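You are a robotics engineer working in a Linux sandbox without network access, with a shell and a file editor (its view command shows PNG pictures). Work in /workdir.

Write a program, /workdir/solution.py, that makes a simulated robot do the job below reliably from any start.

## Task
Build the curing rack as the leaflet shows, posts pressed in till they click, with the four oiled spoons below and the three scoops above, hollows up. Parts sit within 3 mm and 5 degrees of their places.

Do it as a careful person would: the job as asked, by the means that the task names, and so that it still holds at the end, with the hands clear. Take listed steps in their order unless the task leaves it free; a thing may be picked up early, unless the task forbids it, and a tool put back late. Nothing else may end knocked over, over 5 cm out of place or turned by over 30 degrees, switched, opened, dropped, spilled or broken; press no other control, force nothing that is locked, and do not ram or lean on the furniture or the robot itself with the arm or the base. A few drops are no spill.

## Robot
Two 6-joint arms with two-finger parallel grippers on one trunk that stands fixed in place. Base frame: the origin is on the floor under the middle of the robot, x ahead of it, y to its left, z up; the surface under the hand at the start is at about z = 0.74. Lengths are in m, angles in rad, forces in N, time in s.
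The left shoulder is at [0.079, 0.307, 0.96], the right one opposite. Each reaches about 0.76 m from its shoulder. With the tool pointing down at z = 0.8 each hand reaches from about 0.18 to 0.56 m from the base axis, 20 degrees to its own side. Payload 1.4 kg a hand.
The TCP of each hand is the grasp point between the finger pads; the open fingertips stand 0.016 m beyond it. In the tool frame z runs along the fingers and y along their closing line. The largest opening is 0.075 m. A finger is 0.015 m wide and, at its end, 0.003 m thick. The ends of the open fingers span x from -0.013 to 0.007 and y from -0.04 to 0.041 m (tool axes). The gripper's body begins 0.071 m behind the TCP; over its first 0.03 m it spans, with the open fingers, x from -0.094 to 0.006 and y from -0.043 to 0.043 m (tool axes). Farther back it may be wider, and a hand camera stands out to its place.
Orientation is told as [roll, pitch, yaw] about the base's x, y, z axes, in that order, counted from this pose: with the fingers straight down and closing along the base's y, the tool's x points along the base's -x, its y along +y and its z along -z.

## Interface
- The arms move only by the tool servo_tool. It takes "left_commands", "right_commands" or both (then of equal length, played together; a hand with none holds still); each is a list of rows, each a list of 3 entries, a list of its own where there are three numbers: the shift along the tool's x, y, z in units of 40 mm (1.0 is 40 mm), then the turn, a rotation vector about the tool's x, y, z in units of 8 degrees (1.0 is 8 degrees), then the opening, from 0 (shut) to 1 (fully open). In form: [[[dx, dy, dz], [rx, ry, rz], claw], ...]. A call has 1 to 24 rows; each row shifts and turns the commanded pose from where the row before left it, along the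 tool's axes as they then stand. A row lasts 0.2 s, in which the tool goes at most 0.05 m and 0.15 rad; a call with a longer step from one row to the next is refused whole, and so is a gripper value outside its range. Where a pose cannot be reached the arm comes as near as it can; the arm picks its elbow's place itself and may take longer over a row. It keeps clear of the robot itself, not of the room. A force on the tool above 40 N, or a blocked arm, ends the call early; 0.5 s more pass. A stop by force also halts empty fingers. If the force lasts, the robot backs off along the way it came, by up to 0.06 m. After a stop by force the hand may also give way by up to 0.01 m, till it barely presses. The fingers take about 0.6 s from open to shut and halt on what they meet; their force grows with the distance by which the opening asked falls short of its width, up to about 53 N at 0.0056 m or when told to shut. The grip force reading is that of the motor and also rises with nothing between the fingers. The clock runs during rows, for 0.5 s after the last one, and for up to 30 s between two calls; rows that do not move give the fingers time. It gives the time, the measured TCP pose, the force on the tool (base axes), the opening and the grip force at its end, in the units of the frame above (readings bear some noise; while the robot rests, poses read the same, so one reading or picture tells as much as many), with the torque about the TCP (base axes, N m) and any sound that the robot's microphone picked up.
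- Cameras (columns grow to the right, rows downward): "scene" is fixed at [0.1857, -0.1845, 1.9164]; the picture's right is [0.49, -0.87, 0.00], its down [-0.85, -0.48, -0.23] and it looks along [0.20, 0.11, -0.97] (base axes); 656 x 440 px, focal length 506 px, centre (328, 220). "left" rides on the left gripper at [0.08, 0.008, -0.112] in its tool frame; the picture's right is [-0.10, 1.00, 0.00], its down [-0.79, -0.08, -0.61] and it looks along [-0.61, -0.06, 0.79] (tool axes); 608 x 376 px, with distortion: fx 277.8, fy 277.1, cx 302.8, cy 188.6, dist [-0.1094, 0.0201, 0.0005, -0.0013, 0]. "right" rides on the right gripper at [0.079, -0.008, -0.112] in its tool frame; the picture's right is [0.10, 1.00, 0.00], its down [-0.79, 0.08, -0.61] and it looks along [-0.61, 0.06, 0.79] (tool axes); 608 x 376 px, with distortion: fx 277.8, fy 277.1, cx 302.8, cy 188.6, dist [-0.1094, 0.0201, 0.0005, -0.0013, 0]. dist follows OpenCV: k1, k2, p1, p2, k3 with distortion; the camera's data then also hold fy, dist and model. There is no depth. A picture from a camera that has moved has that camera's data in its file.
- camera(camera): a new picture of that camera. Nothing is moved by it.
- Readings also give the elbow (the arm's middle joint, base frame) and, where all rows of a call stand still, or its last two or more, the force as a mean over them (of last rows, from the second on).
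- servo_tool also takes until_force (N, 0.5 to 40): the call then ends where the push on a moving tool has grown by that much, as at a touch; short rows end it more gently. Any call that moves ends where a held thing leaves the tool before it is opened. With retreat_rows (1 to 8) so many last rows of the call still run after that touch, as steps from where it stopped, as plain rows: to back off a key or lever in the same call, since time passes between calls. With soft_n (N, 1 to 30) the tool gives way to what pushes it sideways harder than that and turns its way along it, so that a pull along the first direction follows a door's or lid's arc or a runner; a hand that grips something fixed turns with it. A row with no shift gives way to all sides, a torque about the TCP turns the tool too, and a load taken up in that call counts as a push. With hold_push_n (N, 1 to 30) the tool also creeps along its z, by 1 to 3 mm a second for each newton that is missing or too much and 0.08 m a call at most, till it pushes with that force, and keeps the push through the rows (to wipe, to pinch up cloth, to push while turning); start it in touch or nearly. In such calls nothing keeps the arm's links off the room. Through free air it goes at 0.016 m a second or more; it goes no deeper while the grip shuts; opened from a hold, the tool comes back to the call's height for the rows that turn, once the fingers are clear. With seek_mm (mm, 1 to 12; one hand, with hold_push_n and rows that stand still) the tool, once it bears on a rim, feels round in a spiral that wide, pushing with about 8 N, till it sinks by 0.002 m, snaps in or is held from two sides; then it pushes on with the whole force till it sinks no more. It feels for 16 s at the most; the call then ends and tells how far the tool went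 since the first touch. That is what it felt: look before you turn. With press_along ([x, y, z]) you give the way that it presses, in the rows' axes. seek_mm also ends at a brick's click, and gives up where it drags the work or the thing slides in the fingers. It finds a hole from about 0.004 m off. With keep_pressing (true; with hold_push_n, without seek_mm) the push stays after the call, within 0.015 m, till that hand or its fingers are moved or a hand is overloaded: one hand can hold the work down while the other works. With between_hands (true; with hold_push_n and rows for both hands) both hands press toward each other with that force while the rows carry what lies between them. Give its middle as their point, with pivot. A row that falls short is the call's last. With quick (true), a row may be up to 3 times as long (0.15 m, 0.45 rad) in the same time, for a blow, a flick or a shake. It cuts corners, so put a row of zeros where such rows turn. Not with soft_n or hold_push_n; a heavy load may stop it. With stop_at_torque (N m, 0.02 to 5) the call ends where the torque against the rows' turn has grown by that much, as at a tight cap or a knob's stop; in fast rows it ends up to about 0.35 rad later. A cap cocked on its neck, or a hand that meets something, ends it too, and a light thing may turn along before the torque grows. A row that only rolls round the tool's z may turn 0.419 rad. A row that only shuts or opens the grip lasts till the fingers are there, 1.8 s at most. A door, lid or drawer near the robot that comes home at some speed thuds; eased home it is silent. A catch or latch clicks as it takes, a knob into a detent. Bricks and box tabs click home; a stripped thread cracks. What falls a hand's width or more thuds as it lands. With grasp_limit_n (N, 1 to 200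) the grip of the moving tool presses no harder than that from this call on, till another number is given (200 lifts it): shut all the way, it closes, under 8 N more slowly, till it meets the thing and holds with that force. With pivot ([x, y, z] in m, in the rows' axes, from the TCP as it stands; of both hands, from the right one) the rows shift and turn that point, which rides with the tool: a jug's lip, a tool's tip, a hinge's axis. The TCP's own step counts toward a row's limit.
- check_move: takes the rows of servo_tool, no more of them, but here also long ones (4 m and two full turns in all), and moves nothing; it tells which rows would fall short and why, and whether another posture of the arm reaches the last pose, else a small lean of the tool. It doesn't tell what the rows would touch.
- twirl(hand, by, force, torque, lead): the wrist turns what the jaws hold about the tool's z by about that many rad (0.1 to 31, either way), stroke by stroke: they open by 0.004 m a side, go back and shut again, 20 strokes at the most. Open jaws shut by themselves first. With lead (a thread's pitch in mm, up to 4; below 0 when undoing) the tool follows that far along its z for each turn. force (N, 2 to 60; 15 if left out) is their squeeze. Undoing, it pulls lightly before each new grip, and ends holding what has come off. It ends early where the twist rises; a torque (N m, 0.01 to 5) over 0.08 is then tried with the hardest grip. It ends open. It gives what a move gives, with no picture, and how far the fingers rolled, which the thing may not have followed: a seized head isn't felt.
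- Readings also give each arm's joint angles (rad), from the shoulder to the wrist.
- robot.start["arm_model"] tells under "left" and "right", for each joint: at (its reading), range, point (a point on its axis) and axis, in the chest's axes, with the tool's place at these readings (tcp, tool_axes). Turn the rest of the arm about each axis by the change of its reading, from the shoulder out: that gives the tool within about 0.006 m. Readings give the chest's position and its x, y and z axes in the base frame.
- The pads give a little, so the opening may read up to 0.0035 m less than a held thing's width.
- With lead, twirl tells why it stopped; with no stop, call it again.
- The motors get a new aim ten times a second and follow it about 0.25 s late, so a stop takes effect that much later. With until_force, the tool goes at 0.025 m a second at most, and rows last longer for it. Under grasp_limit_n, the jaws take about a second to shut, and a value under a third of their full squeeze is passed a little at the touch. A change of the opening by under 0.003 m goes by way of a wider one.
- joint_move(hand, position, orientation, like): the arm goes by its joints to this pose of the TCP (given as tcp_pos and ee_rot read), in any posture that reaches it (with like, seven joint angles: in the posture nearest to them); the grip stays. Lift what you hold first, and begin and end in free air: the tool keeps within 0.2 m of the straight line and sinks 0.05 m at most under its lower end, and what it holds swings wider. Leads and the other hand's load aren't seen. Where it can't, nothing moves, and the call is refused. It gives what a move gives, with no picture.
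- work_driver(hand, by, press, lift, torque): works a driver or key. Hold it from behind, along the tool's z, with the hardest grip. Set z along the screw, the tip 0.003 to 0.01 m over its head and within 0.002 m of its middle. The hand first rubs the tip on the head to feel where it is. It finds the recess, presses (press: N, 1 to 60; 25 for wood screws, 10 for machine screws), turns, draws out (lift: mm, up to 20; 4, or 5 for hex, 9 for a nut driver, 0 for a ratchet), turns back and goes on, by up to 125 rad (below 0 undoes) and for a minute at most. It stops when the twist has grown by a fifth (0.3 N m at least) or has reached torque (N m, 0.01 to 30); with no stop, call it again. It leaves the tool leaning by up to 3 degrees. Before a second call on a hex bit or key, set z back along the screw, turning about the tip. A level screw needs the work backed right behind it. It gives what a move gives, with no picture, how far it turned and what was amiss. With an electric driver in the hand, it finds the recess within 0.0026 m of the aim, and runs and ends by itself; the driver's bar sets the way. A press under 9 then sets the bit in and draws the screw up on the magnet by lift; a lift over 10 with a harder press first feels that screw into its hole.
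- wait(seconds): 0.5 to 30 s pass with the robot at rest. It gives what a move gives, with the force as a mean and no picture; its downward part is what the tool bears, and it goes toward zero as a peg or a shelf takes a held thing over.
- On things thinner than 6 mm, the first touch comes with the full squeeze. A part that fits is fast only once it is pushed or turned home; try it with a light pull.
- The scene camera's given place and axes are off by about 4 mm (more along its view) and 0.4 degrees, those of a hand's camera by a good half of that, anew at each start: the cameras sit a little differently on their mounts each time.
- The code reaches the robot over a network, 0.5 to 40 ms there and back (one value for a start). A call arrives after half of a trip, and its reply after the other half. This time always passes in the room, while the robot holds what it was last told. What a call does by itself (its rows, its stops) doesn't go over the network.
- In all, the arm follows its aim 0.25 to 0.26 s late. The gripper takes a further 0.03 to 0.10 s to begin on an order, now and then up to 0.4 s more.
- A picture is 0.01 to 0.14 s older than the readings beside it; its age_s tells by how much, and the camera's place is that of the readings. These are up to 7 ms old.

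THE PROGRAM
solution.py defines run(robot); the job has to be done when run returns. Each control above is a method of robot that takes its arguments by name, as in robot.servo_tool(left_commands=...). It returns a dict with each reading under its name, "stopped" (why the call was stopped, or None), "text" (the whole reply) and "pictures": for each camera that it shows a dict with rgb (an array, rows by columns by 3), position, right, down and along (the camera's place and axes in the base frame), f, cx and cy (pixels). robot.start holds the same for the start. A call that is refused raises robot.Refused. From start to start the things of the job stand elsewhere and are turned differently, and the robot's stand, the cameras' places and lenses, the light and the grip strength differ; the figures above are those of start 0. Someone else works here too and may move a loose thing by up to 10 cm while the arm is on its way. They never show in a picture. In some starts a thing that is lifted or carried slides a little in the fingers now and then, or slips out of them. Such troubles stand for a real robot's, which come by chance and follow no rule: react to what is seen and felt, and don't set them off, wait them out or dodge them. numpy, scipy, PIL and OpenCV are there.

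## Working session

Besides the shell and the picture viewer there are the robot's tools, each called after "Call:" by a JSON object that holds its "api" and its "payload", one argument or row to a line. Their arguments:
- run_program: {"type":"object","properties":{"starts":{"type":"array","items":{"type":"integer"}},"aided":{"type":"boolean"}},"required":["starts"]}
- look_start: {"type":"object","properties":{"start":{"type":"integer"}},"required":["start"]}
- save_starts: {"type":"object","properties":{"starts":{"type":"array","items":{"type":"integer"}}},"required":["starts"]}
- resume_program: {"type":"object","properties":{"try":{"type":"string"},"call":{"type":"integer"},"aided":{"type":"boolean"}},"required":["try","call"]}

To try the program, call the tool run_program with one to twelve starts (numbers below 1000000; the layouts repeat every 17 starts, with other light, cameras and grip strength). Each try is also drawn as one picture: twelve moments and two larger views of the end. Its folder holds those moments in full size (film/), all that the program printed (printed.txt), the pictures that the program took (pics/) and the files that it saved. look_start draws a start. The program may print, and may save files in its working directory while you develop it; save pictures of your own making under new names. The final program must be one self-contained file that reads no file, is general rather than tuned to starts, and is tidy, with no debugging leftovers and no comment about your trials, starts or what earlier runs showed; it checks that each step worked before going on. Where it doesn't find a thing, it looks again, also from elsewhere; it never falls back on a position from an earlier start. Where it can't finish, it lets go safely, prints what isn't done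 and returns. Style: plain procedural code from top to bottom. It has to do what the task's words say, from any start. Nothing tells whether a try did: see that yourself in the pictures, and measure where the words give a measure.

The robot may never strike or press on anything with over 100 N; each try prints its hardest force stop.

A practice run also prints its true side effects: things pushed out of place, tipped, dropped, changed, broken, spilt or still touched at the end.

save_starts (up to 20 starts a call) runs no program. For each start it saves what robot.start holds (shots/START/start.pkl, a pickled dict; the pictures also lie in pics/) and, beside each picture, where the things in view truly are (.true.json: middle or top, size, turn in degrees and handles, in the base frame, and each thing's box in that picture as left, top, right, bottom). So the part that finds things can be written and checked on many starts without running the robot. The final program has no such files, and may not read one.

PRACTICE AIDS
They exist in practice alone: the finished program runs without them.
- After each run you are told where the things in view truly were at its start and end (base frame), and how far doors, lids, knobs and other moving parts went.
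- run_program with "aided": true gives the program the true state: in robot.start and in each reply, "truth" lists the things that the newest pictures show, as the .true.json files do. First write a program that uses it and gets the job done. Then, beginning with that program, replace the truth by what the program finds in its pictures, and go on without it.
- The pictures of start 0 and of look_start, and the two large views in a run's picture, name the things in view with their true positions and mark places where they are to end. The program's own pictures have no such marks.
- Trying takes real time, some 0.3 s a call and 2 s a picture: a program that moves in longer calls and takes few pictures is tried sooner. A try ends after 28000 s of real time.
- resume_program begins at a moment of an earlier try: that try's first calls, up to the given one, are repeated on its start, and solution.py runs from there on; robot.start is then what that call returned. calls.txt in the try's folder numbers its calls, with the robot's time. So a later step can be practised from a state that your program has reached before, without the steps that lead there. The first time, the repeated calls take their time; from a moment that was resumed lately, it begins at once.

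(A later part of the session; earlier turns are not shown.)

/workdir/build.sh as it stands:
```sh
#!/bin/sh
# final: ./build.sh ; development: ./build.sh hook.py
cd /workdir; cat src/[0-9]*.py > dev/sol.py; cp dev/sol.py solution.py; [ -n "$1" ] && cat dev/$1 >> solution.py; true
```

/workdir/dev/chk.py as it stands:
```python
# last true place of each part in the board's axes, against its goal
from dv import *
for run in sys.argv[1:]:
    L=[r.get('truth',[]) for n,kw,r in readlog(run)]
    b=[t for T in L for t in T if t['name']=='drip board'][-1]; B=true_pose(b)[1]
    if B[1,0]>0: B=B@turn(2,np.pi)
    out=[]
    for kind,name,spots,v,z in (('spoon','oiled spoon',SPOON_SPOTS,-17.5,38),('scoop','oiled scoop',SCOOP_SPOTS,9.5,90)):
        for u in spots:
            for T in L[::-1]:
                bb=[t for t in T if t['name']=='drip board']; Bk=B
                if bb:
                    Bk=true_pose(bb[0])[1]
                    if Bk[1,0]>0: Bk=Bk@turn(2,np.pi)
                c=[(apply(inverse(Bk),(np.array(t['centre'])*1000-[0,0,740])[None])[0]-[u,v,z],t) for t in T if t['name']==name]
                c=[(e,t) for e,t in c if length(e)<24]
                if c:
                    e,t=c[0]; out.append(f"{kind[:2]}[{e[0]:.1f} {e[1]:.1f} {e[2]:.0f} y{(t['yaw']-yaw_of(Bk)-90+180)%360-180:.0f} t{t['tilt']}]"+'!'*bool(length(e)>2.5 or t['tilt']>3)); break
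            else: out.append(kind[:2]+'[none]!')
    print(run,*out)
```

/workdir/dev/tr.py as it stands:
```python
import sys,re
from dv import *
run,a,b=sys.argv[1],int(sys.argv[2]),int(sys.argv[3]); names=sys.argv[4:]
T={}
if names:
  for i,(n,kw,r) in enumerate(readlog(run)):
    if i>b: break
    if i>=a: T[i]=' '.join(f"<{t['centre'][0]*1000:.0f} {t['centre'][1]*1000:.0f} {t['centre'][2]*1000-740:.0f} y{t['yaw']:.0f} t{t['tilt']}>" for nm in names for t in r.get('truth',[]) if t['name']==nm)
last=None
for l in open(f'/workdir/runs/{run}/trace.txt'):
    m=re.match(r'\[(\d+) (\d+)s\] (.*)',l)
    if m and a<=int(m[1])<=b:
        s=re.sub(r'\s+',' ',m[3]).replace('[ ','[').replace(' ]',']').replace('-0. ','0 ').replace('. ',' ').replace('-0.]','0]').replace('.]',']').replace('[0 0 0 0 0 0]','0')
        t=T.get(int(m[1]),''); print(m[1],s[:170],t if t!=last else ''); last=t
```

```bash
cd /workdir/dev; python3 ov.py 022_start120; python3 tr.py 022_start120 0 50 'oiled scoop' | grep -E "PLAN|claw|put" | cut -c1-200
```

```text
== 022_start120 | 0 sco:l50s8 !line_up !lay !put FORGET@29:scoop T[1.8 0 ] ASIDE ID3-> [] | 40 sco:r1 T[2 0.4] | 64 sco:l20 [0.6 0.4] | 94 sco:l30 [0.5 0.2] i (1417s)
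0 PLAN scoop [0 9.5 80] left at [617.7 557 16.5] tilt 50 pinch [-22 0 7] w 28.0 cost 30.3 skew 8 roll -5 <617 535 9 y-107 t171> <454 -46 90 y-2 t0> <487 225 24 y-1 t0>
9  claw 0 -> 20.6 <613 536 9 y-112 t171> <454 -46 90 y-2 t0> <487 225 24 y-1 t0>
16  put False scoop table [280.2 20.1 57] off [13.6 6.8]  
26  claw 30.4 -> 30.4 <451 -209 16 y162 t51> <454 -46 90 y-2 t0> <487 225 24 y-1 t0>
30  put True scoop table [430.2 -220 49.3] off [1.8 0]  
40 PLAN scoop [0 9.5 80] right at [463.4 -216.7 16.9] tilt 1 pinch [-18 0 6] w 29.0 cost 14.4 skew 0 roll 0 
49  claw 0 -> 21.0 <443 -210 10 y139 t1> <454 -46 90 y-2 t0> <487 225 24 y-1 t0>
```

```bash
cd /workdir; ./build.sh hook.py; python3 -c "import solution"
```

```text
(no output)
```

Call:
{"api": "run_program", "payload": {
  "starts": [136,137,138,141,143,146,147,148,149,150,151,152],
  "aided": true
}}

```text
start 136: the program ran to its end; ended at 1336 s after 924 calls; force stops 0; side effects: none; picture: runs/023_start136/film.png
truly, at the start (base frame, m): drip board middle [0.487, -0.06, 0.749], turned -93.0 degrees; spacer middle [0.269, -0.098, 0.753], turned 81.0 degrees; spacer middle [0.599, 0.026, 0.753], turned -175.0 degrees; spacer middle [0.264, -0.38, 0.753], turned -153.0 degrees; spacer middle [0.362, 0.068, 0.753], turned 31.0 degrees; spoon handle comb middle [0.426, -0.603, 0.751], turned 179.0 degrees; spoon bowl comb middle [0.323, -0.102, 0.751], turned 87.0 degrees; oiled spoon middle [0.372, 0.439, 0.746], turned -3.0 degrees; oiled spoon middle [0.381, 0.303, 0.76], turned 30.0 degrees; oiled spoon middle [0.387, 0.214, 0.76], turned 9.0 degrees; oiled spoon middle [0.369, 0.127, 0.759], turned -1.0 degrees; scoop handle comb middle [0.521, -0.305, 0.751], turned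 -13.0 degrees; scoop bowl comb middle [0.434, -0.406, 0.751], turned 0.0 degrees; oiled scoop middle [0.616, 0.366, 0.764], turned 22.0 degrees; oiled scoop middle [0.676, 0.237, 0.76], turned 177.0 degrees; oiled scoop middle [0.611, 0.161, 0.764], turned -5.0 degrees
truly, at the end (base frame, m): drip board middle [0.487, -0.06, 0.749], turned -93.0 degrees; spacer middle [0.454, 0.064, 0.793], turned 61.0 degrees; spacer middle [0.532, 0.06, 0.793], turned 148.0 degrees; spacer middle [0.442, -0.181, 0.793], turned -21.0 degrees; spacer middle [0.521, -0.184, 0.793], turned 75.0 degrees; spoon handle comb middle [0.448, -0.058, 0.769], turned -93.0 degrees; spoon bowl comb middle [0.527, -0.062, 0.769], turned 87.0 degrees; oiled spoon middle [0.474, 0.016, 0.778], turned -2.0 degrees; oiled spoon middle [0.469, -0.083, 0.778], turned -2.0 degrees; oiled spoon middle [0.472, -0.034, 0.778], turned -2.0 degrees; oiled spoon middle [0.466, -0.134, 0.778], turned -2.0 degrees; scoop handle comb middle [0.447, -0.059, 0.817], turned 87.0 degrees; scoop bowl comb middle [0.526, -0.062, 0.817], turned 88.0 degrees; oiled scoop middle [0.499, 0.006, 0.83], turned -4.0 degrees; oiled scoop middle [0.494, -0.126, 0.83], turned -3.0 degrees; oiled scoop middle [0.497, -0.06, 0.83], turned -3.0 degrees
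The rack is built.
cpu 116 calls 924 looks 222

start 137: the program ran to its end; ended at 1589 s after 1088 calls; force stops 0; side effects: none; picture: runs/023_start137/film.png
truly, at the start (base frame, m): drip board middle [0.446, 0.019, 0.749], turned 89.0 degrees; spacer middle [0.248, 0.139, 0.753], turned 26.0 degrees; spacer middle [0.301, 0.068, 0.753], turned -133.0 degrees; spacer middle [0.279, -0.064, 0.753], turned -4.0 degrees; spacer middle [0.306, 0.008, 0.753], turned 15.0 degrees; spoon handle comb middle [0.452, -0.328, 0.751], turned -8.0 degrees; spoon bowl comb middle [0.351, -0.183, 0.751], turned -4.0 degrees; oiled spoon middle [0.317, 0.484, 0.755], turned -162.0 degrees; oiled spoon middle [0.304, 0.372, 0.76], turned 2.0 degrees; oiled spoon middle [0.311, 0.302, 0.76], turned -3.0 degrees; oiled spoon middle [0.307, 0.233, 0.76], turned -3.0 degrees; scoop handle comb middle [0.356, -0.247, 0.751], turned 4.0 degrees; scoop bowl comb middle [0.39, -0.511, 0.751], turned -10.0 degrees; oiled scoop middle [0.559, 0.486, 0.75], turned -78.0 degrees; oiled scoop middle [0.593, 0.342, 0.75], turned -89.0 degrees; oiled scoop middle [0.487, 0.225, 0.764], turned -1.0 degrees
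truly, at the end (base frame, m): drip board middle [0.447, 0.019, 0.749], turned 89.0 degrees; spacer middle [0.483, -0.104, 0.793], turned 45.0 degrees; spacer middle [0.405, -0.103, 0.793], turned -92.0 degrees; spacer middle [0.411, 0.143, 0.793], turned -58.0 degrees; spoon handle comb middle [0.408, 0.02, 0.769], turned 89.0 degrees; spoon bowl comb middle [0.486, 0.019, 0.769], turned 89.0 degrees; oiled spoon middle [0.427, -0.055, 0.778], turned -1.0 degrees; oiled spoon middle [0.429, 0.046, 0.778], turned -1.0 degrees; oiled spoon middle [0.429, -0.005, 0.778], turned -1.0 degrees; oiled spoon middle [0.431, 0.095, 0.778], turned -1.0 degrees; scoop handle comb middle [0.408, 0.021, 0.817], turned 89.0 degrees; scoop bowl comb middle [0.486, 0.018, 0.817], turned 89.0 degrees; oiled scoop middle [0.455, -0.046, 0.83], turned -2.0 degrees; oiled scoop middle [0.455, 0.019, 0.83], turned -1.0 degrees; oiled scoop middle [0.456, 0.086, 0.83], turned -1.0 degrees; rack post middle [0.405, -0.102, 0.795], turned -121.0 degrees
The rack is built.
cpu 135 calls 1088 looks 261

start 138: the program ran to its end; ended at 1601 s after 1110 calls; force stops 0; side effects: none; picture: runs/023_start138/film.png
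truly, at the start (base frame, m): drip board middle [0.43, 0.1, 0.749], turned -90.0 degrees; spacer middle [0.308, 0.209, 0.753], turned -131.0 degrees; spacer middle [0.316, 0.022, 0.753], turned -100.0 degrees; spacer middle [0.54, 0.06, 0.753], turned 12.0 degrees; spacer middle [0.223, -0.006, 0.753], turned 54.0 degrees; spoon handle comb middle [0.377, -0.252, 0.751], turned -170.0 degrees; spoon bowl comb middle [0.38, -0.095, 0.751], turned 0.0 degrees; oiled spoon middle [0.289, 0.586, 0.746], turned -170.0 degrees; oiled spoon middle [0.322, 0.472, 0.76], turned 10.0 degrees; oiled spoon middle [0.29, 0.392, 0.76], turned 4.0 degrees; oiled spoon middle [0.241, 0.118, 0.746], turned 83.0 degrees; scoop handle comb middle [0.389, -0.168, 0.751], turned -9.0 degrees; scoop bowl comb middle [0.42, -0.406, 0.751], turned 179.0 degrees; oiled scoop middle [0.582, 0.633, 0.75], turned -69.0 degrees; oiled scoop middle [0.612, 0.419, 0.75], turned 166.0 degrees; oiled scoop middle [0.509, 0.361, 0.764], turned -7.0 degrees
truly, at the end (base frame, m): drip board middle [0.43, 0.1, 0.749], turned -90.0 degrees; spacer middle [0.391, 0.223, 0.793], turned -177.0 degrees; spacer middle [0.391, -0.021, 0.793], turned -28.0 degrees; spacer middle [0.468, -0.021, 0.793], turned -70.0 degrees; spacer middle [0.469, 0.222, 0.793], turned 18.0 degrees; spoon handle comb middle [0.391, 0.101, 0.769], turned -90.0 degrees; spoon bowl comb middle [0.469, 0.1, 0.769], turned -90.0 degrees; oiled spoon middle [0.412, 0.026, 0.778], turned 0.0 degrees; oiled spoon middle [0.413, 0.076, 0.778], turned -1.0 degrees; oiled spoon middle [0.413, 0.176, 0.778], turned 0.0 degrees; oiled spoon middle [0.411, 0.126, 0.778], turned -1.0 degrees; scoop handle comb middle [0.391, 0.101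, 0.817], turned 90.0 degrees; scoop bowl comb middle [0.468, 0.1, 0.817], turned -90.0 degrees; oiled scoop middle [0.438, 0.101, 0.83], turned 0.0 degrees; oiled scoop middle [0.439, 0.035, 0.83], turned -1.0 degrees; oiled scoop middle [0.439, 0.167, 0.83], turned 0.0 degrees
The rack is built.
cpu 127 calls 1110 looks 262

start 141: the program ran to its end; ended at 1403 s after 962 calls; force stops 0; side effects: none; picture: runs/023_start141/film.png
truly, at the start (base frame, m): drip board middle [0.451, 0.133, 0.749], turned -88.0 degrees; spacer middle [0.323, 0.167, 0.753], turned 51.0 degrees; spacer middle [0.652, 0.196, 0.753], turned 127.0 degrees; spacer middle [0.574, 0.07, 0.753], turned 169.0 degrees; spacer middle [0.258, -0.033, 0.753], turned 174.0 degrees; spoon handle comb middle [0.434, -0.116, 0.751], turned -8.0 degrees; spoon bowl comb middle [0.43, -0.045, 0.751], turned 0.0 degrees; oiled spoon middle [0.317, 0.631, 0.746], turned 34.0 degrees; oiled spoon middle [0.347, 0.511, 0.76], turned 5.0 degrees; oiled spoon middle [0.379, 0.444, 0.76], turned 8.0 degrees; oiled spoon middle [0.353, 0.376, 0.759], turned 0.0 degrees; scoop handle comb middle [0.625, -0.091, 0.751], turned 87.0 degrees; scoop bowl comb middle [0.607, -0.356, 0.751], turned -169.0 degrees; oiled scoop middle [0.532, 0.598, 0.757], turned -103.0 degrees; oiled scoop middle [0.642, 0.481, 0.758], turned -166.0 degrees; oiled scoop middle [0.629, 0.381, 0.764], turned 154.0 degrees
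truly, at the end (base frame, m): drip board middle [0.451, 0.133, 0.749], turned -88.0 degrees; spacer middle [0.416, 0.01, 0.793], turned -5.0 degrees; spacer middle [0.486, 0.257, 0.793], turned 64.0 degrees; spacer middle [0.494, 0.013, 0.793], turned 109.0 degrees; spacer middle [0.408, 0.254, 0.793], turned 146.0 degrees; spoon handle comb middle [0.413, 0.132, 0.769], turned 92.0 degrees; spoon bowl comb middle [0.49, 0.135, 0.769], turned -88.0 degrees; oiled spoon middle [0.436, 0.058, 0.778], turned 2.0 degrees; oiled spoon middle [0.433, 0.108, 0.778], turned 3.0 degrees; oiled spoon middle [0.432, 0.158, 0.778], turned 3.0 degrees; oiled spoon middle [0.432, 0.208, 0.778], turned 3.0 degrees; scoop handle comb middle [0.412, 0.132, 0.817], turned 92.0 degrees; scoop bowl comb middle [0.49, 0.135, 0.817], turned -88.0 degrees; oiled scoop middle [0.462, 0.068, 0.83], turned 3.0 degrees; oiled scoop middle [0.457, 0.2, 0.83], turned 2.0 degrees; oiled scoop middle [0.461, 0.134, 0.83], turned 2.0 degrees
The rack is built.
cpu 113 calls 962 looks 228

start 143: the program ran to its end; ended at 1422 s after 973 calls; force stops 0; side effects: none; picture: runs/023_start143/film.png
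truly, at the start (base frame, m): drip board middle [0.503, 0.202, 0.749], turned 92.0 degrees; spacer middle [0.249, 0.35, 0.753], turned 1.0 degrees; spacer middle [0.384, 0.153, 0.753], turned 126.0 degrees; spacer middle [0.308, 0.127, 0.753], turned 131.0 degrees; spacer middle [0.49, -0.153, 0.753], turned -145.0 degrees; spoon handle comb middle [0.38, -0.103, 0.751], turned 0.0 degrees; spoon bowl comb middle [0.381, 0.019, 0.751], turned -3.0 degrees; oiled spoon middle [0.424, 0.72, 0.746], turned -26.0 degrees; oiled spoon middle [0.336, 0.562, 0.76], turned -1.0 degrees; oiled spoon middle [0.296, 0.271, 0.746], turned 173.0 degrees; oiled spoon middle [0.309, 0.412, 0.76], turned 0.0 degrees; scoop handle comb middle [0.332, -0.059, 0.751], turned -1.0 degrees; scoop bowl comb middle [0.443, -0.322, 0.751], turned -160.0 degrees; oiled scoop middle [0.575, 0.624, 0.764], turned 70.0 degrees; oiled scoop middle [0.328, 0.478, 0.758], turned 174.0 degrees; oiled scoop middle [0.537, 0.392, 0.765], turned 8.0 degrees
truly, at the end (base frame, m): drip board middle [0.503, 0.202, 0.749], turned 92.0 degrees; spacer middle [0.46, 0.322, 0.793], turned -145.0 degrees; spacer middle [0.545, 0.082, 0.793], turned 99.0 degrees; spacer middle [0.537, 0.326, 0.793], turned 84.0 degrees; spacer middle [0.468, 0.078, 0.793], turned -88.0 degrees; spoon handle comb middle [0.464, 0.2, 0.769], turned -88.0 degrees; spoon bowl comb middle [0.541, 0.204, 0.769], turned -88.0 degrees; oiled spoon middle [0.483, 0.276, 0.778], turned 2.0 degrees; oiled spoon middle [0.486, 0.176, 0.778], turned 3.0 degrees; oiled spoon middle [0.488, 0.126, 0.778], turned 3.0 degrees; oiled spoon middle [0.485, 0.226, 0.778], turned 2.0 degrees; scoop handle comb middle [0.464, 0.2, 0.817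], turned -88.0 degrees; scoop bowl comb middle [0.54, 0.203, 0.817], turned -88.0 degrees; oiled scoop middle [0.512, 0.203, 0.83], turned 2.0 degrees; oiled scoop middle [0.511, 0.269, 0.83], turned 2.0 degrees; oiled scoop middle [0.515, 0.138, 0.83], turned 2.0 degrees
The rack is built.
cpu 114 calls 973 looks 248

start 146: the program ran to its end; ended at 1331 s after 935 calls; force stops 0; side effects: none; picture: runs/023_start146/film.png
truly, at the start (base frame, m): drip board middle [0.476, 0.069, 0.749], turned -88.0 degrees; spacer middle [0.304, 0.109, 0.753], turned 51.0 degrees; spacer middle [0.354, -0.104, 0.753], turned -168.0 degrees; spacer middle [0.28, -0.002, 0.753], turned 23.0 degrees; spacer middle [0.363, 0.097, 0.753], turned -71.0 degrees; spoon handle comb middle [0.609, -0.062, 0.751], turned -90.0 degrees; spoon bowl comb middle [0.433, -0.15, 0.751], turned 2.0 degrees; oiled spoon middle [0.364, 0.468, 0.76], turned -1.0 degrees; oiled spoon middle [0.362, 0.399, 0.76], turned -1.0 degrees; oiled spoon middle [0.361, 0.33, 0.76], turned -1.0 degrees; oiled spoon middle [0.36, 0.261, 0.76], turned -1.0 degrees; scoop handle comb middle [0.388, -0.227, 0.751], turned 6.0 degrees; scoop bowl comb middle [0.436, -0.296, 0.751], turned -3.0 degrees; oiled scoop middle [0.624, 0.37, 0.764], turned -31.0 degrees; oiled scoop middle [0.468, 0.542, 0.75], turned 2.0 degrees; oiled scoop middle [0.6, 0.286, 0.764], turned -9.0 degrees
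truly, at the end (base frame, m): drip board middle [0.476, 0.069, 0.749], turned -88.0 degrees; spacer middle [0.51, 0.193, 0.793], turned 21.0 degrees; spacer middle [0.441, -0.055, 0.793], turned -147.0 degrees; spacer middle [0.433, 0.19, 0.793], turned -7.0 degrees; spacer middle [0.518, -0.052, 0.793], turned -24.0 degrees; spoon handle comb middle [0.438, 0.067, 0.769], turned -88.0 degrees; spoon bowl comb middle [0.515, 0.07, 0.769], turned -88.0 degrees; oiled spoon middle [0.456, 0.144, 0.778], turned 2.0 degrees; oiled spoon middle [0.457, 0.094, 0.778], turned 2.0 degrees; oiled spoon middle [0.46, 0.043, 0.778], turned 2.0 degrees; oiled spoon middle [0.461, -0.006, 0.778], turned 2.0 degrees; scoop handle comb middle [0.437, 0.068, 0.817], turned 92.0 degrees; scoop bowl comb middle [0.514, 0.07, 0.817], turned 92.0 degrees; oiled scoop middle [0.484, 0.07, 0.83], turned 2.0 degrees; oiled scoop middle [0.487, 0.004, 0.83], turned 2.0 degrees; oiled scoop middle [0.484, 0.136, 0.83], turned 2.0 degrees
The rack is built.
cpu 108 calls 935 looks 218

start 147: the program ran to its end; ended at 1235 s after 878 calls; force stops 0; side effects: none; picture: runs/023_start147/film.png
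truly, at the start (base frame, m): drip board middle [0.48, 0.05, 0.749], turned -90.0 degrees; spacer middle [0.369, 0.042, 0.753], turned 4.0 degrees; spacer middle [0.298, 0.092, 0.753], turned -150.0 degrees; spacer middle [0.623, 0.014, 0.753], turned 62.0 degrees; spacer middle [0.344, -0.009, 0.753], turned 148.0 degrees; spoon handle comb middle [0.51, -0.266, 0.751], turned 9.0 degrees; spoon bowl comb middle [0.432, -0.139, 0.751], turned 0.0 degrees; oiled spoon middle [0.355, 0.499, 0.76], turned -7.0 degrees; oiled spoon middle [0.346, 0.431, 0.76], turned -7.0 degrees; oiled spoon middle [0.614, 0.441, 0.757], turned 3.0 degrees; oiled spoon middle [0.368, 0.281, 0.76], turned -23.0 degrees; scoop handle comb middle [0.508, -0.197, 0.751], turned -4.0 degrees; scoop bowl comb middle [0.246, -0.273, 0.751], turned 91.0 degrees; oiled scoop middle [0.52, 0.554, 0.75], turned -7.0 degrees; oiled scoop middle [0.554, 0.367, 0.764], turned -2.0 degrees; oiled scoop middle [0.562, 0.266, 0.758], turned -87.0 degrees
truly, at the end (base frame, m): drip board middle [0.481, 0.05, 0.749], turned -90.0 degrees; spacer middle [0.519, 0.173, 0.793], turned -51.0 degrees; spacer middle [0.441, 0.173, 0.793], turned 166.0 degrees; spacer middle [0.441, -0.072, 0.793], turned 34.0 degrees; spacer middle [0.521, -0.072, 0.793], turned -141.0 degrees; spoon handle comb middle [0.442, 0.051, 0.769], turned 90.0 degrees; spoon bowl comb middle [0.52, 0.05, 0.769], turned -90.0 degrees; oiled spoon middle [0.464, 0.126, 0.778], turned 1.0 degrees; oiled spoon middle [0.464, 0.026, 0.778], turned 0.0 degrees; oiled spoon middle [0.462, 0.076, 0.778], turned 1.0 degrees; oiled spoon middle [0.464, -0.024, 0.778], turned 1.0 degrees; scoop handle comb middle [0.44, 0.051, 0.817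], turned 90.0 degrees; scoop bowl comb middle [0.52, 0.051, 0.817], turned 91.0 degrees; oiled scoop middle [0.489, 0.117, 0.83], turned -1.0 degrees; oiled scoop middle [0.49, 0.051, 0.83], turned -1.0 degrees; oiled scoop middle [0.491, -0.015, 0.83], turned 0.0 degrees
The rack is built.
cpu 97 calls 878 looks 202

start 148: the program ran to its end; ended at 1377 s after 958 calls; force stops 0; side effects: none; picture: runs/023_start148/film.png
truly, at the start (base frame, m): drip board middle [0.516, -0.023, 0.749], turned -89.0 degrees; spacer middle [0.353, 0.119, 0.753], turned -175.0 degrees; spacer middle [0.312, -0.081, 0.753], turned -156.0 degrees; spacer middle [0.3, 0.021, 0.753], turned -178.0 degrees; spacer middle [0.34, -0.025, 0.753], turned -47.0 degrees; spoon handle comb middle [0.395, -0.312, 0.751], turned 2.0 degrees; spoon bowl comb middle [0.43, -0.195, 0.751], turned 0.0 degrees; oiled spoon middle [0.324, 0.476, 0.76], turned -5.0 degrees; oiled spoon middle [0.354, 0.386, 0.76], turned -8.0 degrees; oiled spoon middle [0.345, 0.318, 0.76], turned -8.0 degrees; oiled spoon middle [0.345, 0.233, 0.76], turned -19.0 degrees; scoop handle comb middle [0.423, -0.242, 0.751], turned -4.0 degrees; scoop bowl comb middle [0.465, -0.398, 0.751], turned -8.0 degrees; oiled scoop middle [0.526, 0.478, 0.755], turned -81.0 degrees; oiled scoop middle [0.646, 0.375, 0.75], turned -78.0 degrees; oiled scoop middle [0.519, 0.285, 0.756], turned -115.0 degrees
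truly, at the end (base frame, m): drip board middle [0.517, -0.023, 0.749], turned -89.0 degrees; spacer middle [0.476, 0.099, 0.793], turned 123.0 degrees; spacer middle [0.553, 0.101, 0.793], turned -174.0 degrees; spacer middle [0.558, -0.145, 0.793], turned -165.0 degrees; spacer middle [0.48, -0.147, 0.793], turned -3.0 degrees; spoon handle comb middle [0.478, -0.023, 0.769], turned 91.0 degrees; spoon bowl comb middle [0.556, -0.023, 0.769], turned 91.0 degrees; oiled spoon middle [0.5, -0.048, 0.778], turned 2.0 degrees; oiled spoon middle [0.497, 0.052, 0.778], turned 2.0 degrees; oiled spoon middle [0.498, 0.002, 0.778], turned 2.0 degrees; oiled spoon middle [0.502, -0.098, 0.778], turned 2.0 degrees; scoop handle comb middle [0.478, -0.025, 0.817], turned 91.0 degrees; scoop bowl comb middle [0.555, -0.021, 0.817], turned 91.0 degrees; oiled scoop middle [0.526, -0.089, 0.83], turned 0.0 degrees; oiled scoop middle [0.525, 0.044, 0.83], turned 1.0 degrees; oiled scoop middle [0.526, -0.022, 0.83], turned 0.0 degrees
The rack is built.
cpu 109 calls 958 looks 225

start 149: the program ran to its end; ended at 1200 s after 817 calls; force stops 0; side effects: none; picture: runs/023_start149/film.png
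truly, at the start (base frame, m): drip board middle [0.472, 0.036, 0.749], turned -82.0 degrees; spacer middle [0.319, 0.081, 0.753], turned 180.0 degrees; spacer middle [0.305, 0.136, 0.753], turned 41.0 degrees; spacer middle [0.235, 0.095, 0.753], turned 112.0 degrees; spacer middle [0.344, 0.009, 0.753], turned 170.0 degrees; spoon handle comb middle [0.397, -0.253, 0.751], turned -1.0 degrees; spoon bowl comb middle [0.345, -0.164, 0.751], turned 2.0 degrees; oiled spoon middle [0.308, 0.489, 0.76], turned -6.0 degrees; oiled spoon middle [0.301, 0.421, 0.76], turned -6.0 degrees; oiled spoon middle [0.293, 0.352, 0.76], turned -6.0 degrees; oiled spoon middle [0.286, 0.283, 0.76], turned -6.0 degrees; scoop handle comb middle [0.431, -0.211, 0.751], turned 0.0 degrees; scoop bowl comb middle [0.366, -0.34, 0.751], turned 3.0 degrees; oiled scoop middle [0.48, 0.558, 0.758], turned 29.0 degrees; oiled scoop middle [0.507, 0.446, 0.756], turned -81.0 degrees; oiled scoop middle [0.511, 0.325, 0.764], turned 7.0 degrees
truly, at the end (base frame, m): drip board middle [0.472, 0.037, 0.749], turned -82.0 degrees; spacer middle [0.45, -0.09, 0.793], turned 179.0 degrees; spacer middle [0.417, 0.153, 0.793], turned -10.0 degrees; spacer middle [0.527, -0.078, 0.793], turned 18.0 degrees; spacer middle [0.494, 0.164, 0.793], turned 119.0 degrees; spoon handle comb middle [0.434, 0.032, 0.769], turned 98.0 degrees; spoon bowl comb middle [0.511, 0.042, 0.769], turned -82.0 degrees; oiled spoon middle [0.465, -0.039, 0.778], turned 8.0 degrees; oiled spoon middle [0.458, 0.009, 0.778], turned 8.0 degrees; oiled spoon middle [0.445, 0.109, 0.778], turned 8.0 degrees; oiled spoon middle [0.452, 0.06, 0.778], turned 8.0 degrees; scoop handle comb middle [0.434, 0.032, 0.817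], turned 98.0 degrees; scoop bowl comb middle [0.51, 0.043, 0.817], turned -83.0 degrees; oiled scoop middle [0.473, 0.104, 0.83], turned 8.0 degrees; oiled scoop middle [0.49, -0.027, 0.83], turned 7.0 degrees; oiled scoop middle [0.481, 0.039, 0.83], turned 8.0 degrees
The rack is built.
cpu 98 calls 817 looks 200

start 150: the program ran to its end; ended at 1642 s after 1109 calls; force stops 0; side effects: none; picture: runs/023_start150/film.png
truly, at the start (base frame, m): drip board middle [0.416, 0.044, 0.749], turned -93.0 degrees; spacer middle [0.302, 0.187, 0.753], turned -152.0 degrees; spacer middle [0.296, 0.138, 0.753], turned -72.0 degrees; spacer middle [0.241, 0.179, 0.753], turned 43.0 degrees; spacer middle [0.565, -0.004, 0.753], turned -80.0 degrees; spoon handle comb middle [0.347, -0.302, 0.751], turned 179.0 degrees; spoon bowl comb middle [0.336, -0.17, 0.751], turned 4.0 degrees; oiled spoon middle [0.316, 0.541, 0.76], turned -174.0 degrees; oiled spoon middle [0.334, 0.447, 0.76], turned -3.0 degrees; oiled spoon middle [0.232, 0.018, 0.746], turned 77.0 degrees; oiled spoon middle [0.327, 0.309, 0.76], turned -3.0 degrees; scoop handle comb middle [0.378, -0.243, 0.751], turned -4.0 degrees; scoop bowl comb middle [0.39, -0.478, 0.751], turned -12.0 degrees; oiled scoop middle [0.535, 0.54, 0.75], turned -27.0 degrees; oiled scoop middle [0.492, 0.415, 0.75], turned 98.0 degrees; oiled scoop middle [0.561, 0.206, 0.75], turned 89.0 degrees
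truly, at the end (base frame, m): drip board middle [0.416, 0.045, 0.749], turned -92.0 degrees; spacer middle [0.461, 0.165, 0.793], turned -168.0 degrees; spacer middle [0.45, -0.08, 0.793], turned -150.0 degrees; spacer middle [0.382, 0.169, 0.793], turned 10.0 degrees; spacer middle [0.372, -0.075, 0.793], turned -147.0 degrees; spoon handle comb middle [0.377, 0.047, 0.769], turned -92.0 degrees; spoon bowl comb middle [0.455, 0.043, 0.769], turned -92.0 degrees; oiled spoon middle [0.396, -0.03, 0.778], turned -2.0 degrees; oiled spoon middle [0.398, 0.021, 0.778], turned -2.0 degrees; oiled spoon middle [0.402, 0.121, 0.778], turned -2.0 degrees; oiled spoon middle [0.4, 0.071, 0.778], turned -2.0 degrees; scoop handle comb middle [0.377, 0.046, 0.817], turned 88.0 degrees; scoop bowl comb middle [0.455, 0.043, 0.817], turned 88.0 degrees; oiled scoop middle [0.423, -0.021, 0.83], turned -2.0 degrees; oiled scoop middle [0.426, 0.045, 0.83], turned -3.0 degrees; oiled scoop middle [0.428, 0.11, 0.83], turned -4.0 degrees
The rack is built.
cpu 126 calls 1109 looks 252

start 151: the program ran to its end; ended at 1519 s after 1064 calls; force stops 0; side effects: none; picture: runs/023_start151/film.png
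truly, at the start (base frame, m): drip board middle [0.436, 0.135, 0.749], turned -91.0 degrees; spacer middle [0.233, 0.237, 0.753], turned 171.0 degrees; spacer middle [0.233, 0.196, 0.753], turned -1.0 degrees; spacer middle [0.308, 0.013, 0.753], turned -39.0 degrees; spacer middle [0.552, 0.191, 0.753], turned 38.0 degrees; spoon handle comb middle [0.383, -0.147, 0.751], turned 1.0 degrees; spoon bowl comb middle [0.356, -0.035, 0.751], turned 0.0 degrees; oiled spoon middle [0.303, 0.642, 0.754], turned -141.0 degrees; oiled spoon middle [0.31, 0.528, 0.76], turned 6.0 degrees; oiled spoon middle [0.317, 0.459, 0.76], turned 6.0 degrees; oiled spoon middle [0.324, 0.39, 0.76], turned 6.0 degrees; scoop handle comb middle [0.383, -0.095, 0.751], turned -4.0 degrees; scoop bowl comb middle [0.412, -0.395, 0.751], turned -174.0 degrees; oiled scoop middle [0.595, 0.625, 0.75], turned -123.0 degrees; oiled scoop middle [0.492, 0.519, 0.754], turned -90.0 degrees; oiled scoop middle [0.509, 0.41, 0.764], turned -1.0 degrees
truly, at the end (base frame, m): drip board middle [0.436, 0.136, 0.749], turned -91.0 degrees; spacer middle [0.4, 0.259, 0.793], turned -64.0 degrees; spacer middle [0.395, 0.015, 0.793], turned -82.0 degrees; spacer middle [0.473, 0.013, 0.793], turned -22.0 degrees; spoon handle comb middle [0.397, 0.137, 0.769], turned 89.0 degrees; spoon bowl comb middle [0.475, 0.136, 0.769], turned -91.0 degrees; oiled spoon middle [0.417, 0.061, 0.778], turned -1.0 degrees; oiled spoon middle [0.42, 0.161, 0.778], turned -1.0 degrees; oiled spoon middle [0.418, 0.111, 0.778], turned -1.0 degrees; oiled spoon middle [0.421, 0.211, 0.778], turned -1.0 degrees; scoop handle comb middle [0.396, 0.137, 0.817], turned -91.0 degrees; scoop bowl comb middle [0.475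, 0.136, 0.817], turned -91.0 degrees; oiled scoop middle [0.445, 0.07, 0.83], turned -1.0 degrees; oiled scoop middle [0.445, 0.137, 0.83], turned -1.0 degrees; oiled scoop middle [0.446, 0.202, 0.83], turned -1.0 degrees; rack post middle [0.4, 0.259, 0.795], turned -46.0 degrees
The rack is built.
cpu 118 calls 1064 looks 261

start 152: the program ran to its end; ended at 1732 s after 1159 calls; force stops 0; side effects: none; picture: runs/023_start152/film.png
truly, at the start (base frame, m): drip board middle [0.48, -0.05, 0.749], turned -90.0 degrees; spacer middle [0.334, -0.097, 0.753], turned 110.0 degrees; spacer middle [0.267, -0.302, 0.753], turned -14.0 degrees; spacer middle [0.283, -0.063, 0.753], turned -83.0 degrees; spacer middle [0.287, -0.163, 0.753], turned 74.0 degrees; spoon handle comb middle [0.43, -0.357, 0.751], turned 0.0 degrees; spoon bowl comb middle [0.429, -0.231, 0.751], turned 2.0 degrees; oiled spoon middle [0.356, 0.452, 0.746], turned 22.0 degrees; oiled spoon middle [0.454, 0.327, 0.76], turned -28.0 degrees; oiled spoon middle [0.421, 0.266, 0.76], turned -28.0 degrees; oiled spoon middle [0.389, 0.205, 0.76], turned -28.0 degrees; scoop handle comb middle [0.473, -0.296, 0.751], turned 178.0 degrees; scoop bowl comb middle [0.45, -0.438, 0.751], turned 5.0 degrees; oiled scoop middle [0.644, 0.422, 0.754], turned 97.0 degrees; oiled scoop middle [0.73, 0.251, 0.75], turned -74.0 degrees; oiled scoop middle [0.618, 0.166, 0.754], turned 96.0 degrees
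truly, at the end (base frame, m): drip board middle [0.48, -0.05, 0.749], turned -90.0 degrees; spacer middle [0.518, -0.173, 0.793], turned 154.0 degrees; spacer middle [0.441, -0.171, 0.793], turned 104.0 degrees; spoon handle comb middle [0.441, -0.049, 0.769], turned 90.0 degrees; spoon bowl comb middle [0.519, -0.05, 0.769], turned 90.0 degrees; oiled spoon middle [0.462, 0.026, 0.778], turned 0.0 degrees; oiled spoon middle [0.462, -0.024, 0.778], turned 0.0 degrees; oiled spoon middle [0.462, -0.074, 0.778], turned 0.0 degrees; oiled spoon middle [0.462, -0.124, 0.778], turned -1.0 degrees; scoop handle comb middle [0.44, -0.05, 0.817], turned -90.0 degrees; scoop bowl comb middle [0.518, -0.051, 0.817], turned 90.0 degrees; oiled scoop middle [0.489, -0.116, 0.83], turned -2.0 degrees; oiled scoop middle [0.488, 0.017, 0.83], turned -1.0 degrees; oiled scoop middle [0.489, -0.05, 0.83], turned -1.0 degrees; rack post middle [0.441, -0.172, 0.795], turned -121.0 degrees; rack post middle [0.518, -0.173, 0.795], turned 135.0 degrees
The rack is built.
cpu 145 calls 1159 looks 265
```

```bash
cd /workdir; ls; wc -l src/*; cat build.sh; ls runs 2>/dev/null | tail -20
```

```text
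build.sh
dev
pics
runs
shots
solution.py
src
start0
v
   155 src/10_head.py
   138 src/20_shapes.py
   186 src/30_estimate.py
   288 src/40_fit.py
   411 src/50_find.py
   464 src/55_plan.py
   235 src/60_move.py
   211 src/70_watch.py
   394 src/80_handle.py
   128 src/90_run.py
  2610 total
#!/bin/sh
# final: ./build.sh ; development: ./build.sh hook.py
cd /workdir; cat src/[0-9]*.py > dev/sol.py; cp dev/sol.py solution.py; [ -n "$1" ] && cat dev/$1 >> solution.py; true
021_start127
021_start128
021_start131
021_start132
021_start133
021_start134
021_start135
022_start120
023_start136
023_start137
023_start138
023_start141
023_start143
023_start146
023_start147
023_start148
023_start149
023_start150
023_start151
023_start152
```

```bash
cd /workdir/dev; python3 chk.py $(cd ../runs; ls -d 023_*) 2>&1 | cut -c1-260 | tail -60
```

```text
023_start136 sp[-0.2 0.5 0 y1 t0] sp[-0.2 1.2 0 y1 t0] sp[-1.1 0.7 0 y1 t0] sp[-0.0 0.4 0 y1 t0] sc[-0.5 -1.0 0 y-1 t0] sc[-0.5 0.5 0 y0 t0] sc[-0.5 0.9 0 y0 t0]
023_start137 sp[-0.7 0.2 0 y0 t0] sp[-1.7 -1.0 0 y0 t0] sp[-0.7 -0.1 0 y0 t0] sp[-0.7 -1.2 0 y0 t0] sc[-1.1 -1.7 0 y0 t0] sc[-0.1 -1.5 0 y0 t0] sc[-1.1 -0.4 0 y-1 t0]
023_start138 sp[-1.0 0.5 0 y0 t0] sp[-1.0 -1.5 0 y-1 t0] sp[-1.0 0.5 0 y-1 t0] sp[-1.0 -0.5 0 y0 t0] sc[-1.0 -0.5 0 y0 t0] sc[-1.0 -1.5 0 y0 t0] sc[-1.0 -0.5 0 y-1 t0]
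023_start141 sp[-0.6 1.1 0 y1 t0] sp[-0.6 -0.6 0 y1 t0] sp[-0.6 -1.4 0 y1 t0] sp[-0.6 -0.1 0 y0 t0] sc[-0.7 -1.2 0 y0 t0] sc[-0.7 0.5 0 y0 t0] sc[-0.7 -0.8 0 y1 t0]
023_start143 sp[0.3 0.1 0 y0 t0] sp[0.4 0.3 0 y0 t0] sp[0.4 -0.4 0 y1 t0] sp[0.4 -0.1 0 y1 t0] sc[-0.7 0.8 0 y0 t0] sc[-0.7 -0.5 0 y0 t0] sc[-1.6 0.3 0 y0 t0]
023_start146 sp[-0.7 0.1 0 y0 t0] sp[-0.6 -0.6 0 y0 t0] sp[0.4 0.6 0 y0 t0] sp[-0.6 -0.1 0 y0 t0] sc[-0.7 0.8 0 y0 t0] sc[-0.7 -1.5 0 y0 t0] sc[-0.7 -0.8 0 y0 t0]
023_start147 sp[-1.0 0.5 0 y1 t0] sp[-1.0 -1.5 0 y1 t0] sp[-1.0 0.5 0 y0 t0] sp[-1.0 0.5 0 y1 t0] sc[-1.0 -1.5 0 y-1 t0] sc[-1.0 -0.5 0 y-1 t0] sc[-1.0 0.5 0 y0 t0]
023_start148 sp[-0.3 -1.2 0 y1 t0] sp[-0.3 -1.1 0 y1 t0] sp[-0.3 0.1 0 y1 t0] sp[-0.3 1.2 0 y1 t0] sc[-0.9 -0.3 0 y0 t0] sc[-0.8 -0.5 0 y-1 t0] sc[0.1 -1.7 0 y-1 t0]
023_start149 sp[-0.1 0.8 0 y0 t0] sp[-0.6 0.9 0 y0 t0] sp[0.8 -0.3 0 y0 t0] sp[-0.7 -0.0 0 y0 t0] sc[-0.2 0.8 0 y0 t0] sc[-0.7 -0.3 0 y0 t0] sc[-0.1 -0.6 0 y-1 t0]
023_start150 sp[-0.5 0.9 0 y0 t0] sp[-0.4 0.6 0 y0 t0] sp[-0.4 0.3 0 y0 t0] sp[0.7 0.1 0 y0 t0] sc[0.6 0.2 0 y-2 t0] sc[-0.3 0.5 0 y-1 t0] sc[-0.3 -0.2 0 y0 t0]
023_start151 sp[0.3 1.2 0 y0 t0] sp[0.3 1.1 0 y0 t0] sp[0.3 -0.1 0 y0 t0] sp[0.3 -0.2 0 y0 t0] sc[-0.2 -0.7 0 y0 t0] sc[-1.2 -0.5 0 y0 t0] sc[-0.2 0.7 0 y0 t0]
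023_start152 sp[-1.0 -0.5 0 y0 t0] sp[-1.0 -0.5 0 y0 t0] sp[-1.0 -0.5 0 y0 t0] sp[-1.0 -0.5 0 y-1 t0] sc[-1.0 -1.5 0 y-1 t0] sc[0.0 -0.5 0 y-1 t0] sc[0.0 -0.5 0 y-2 t0]
```

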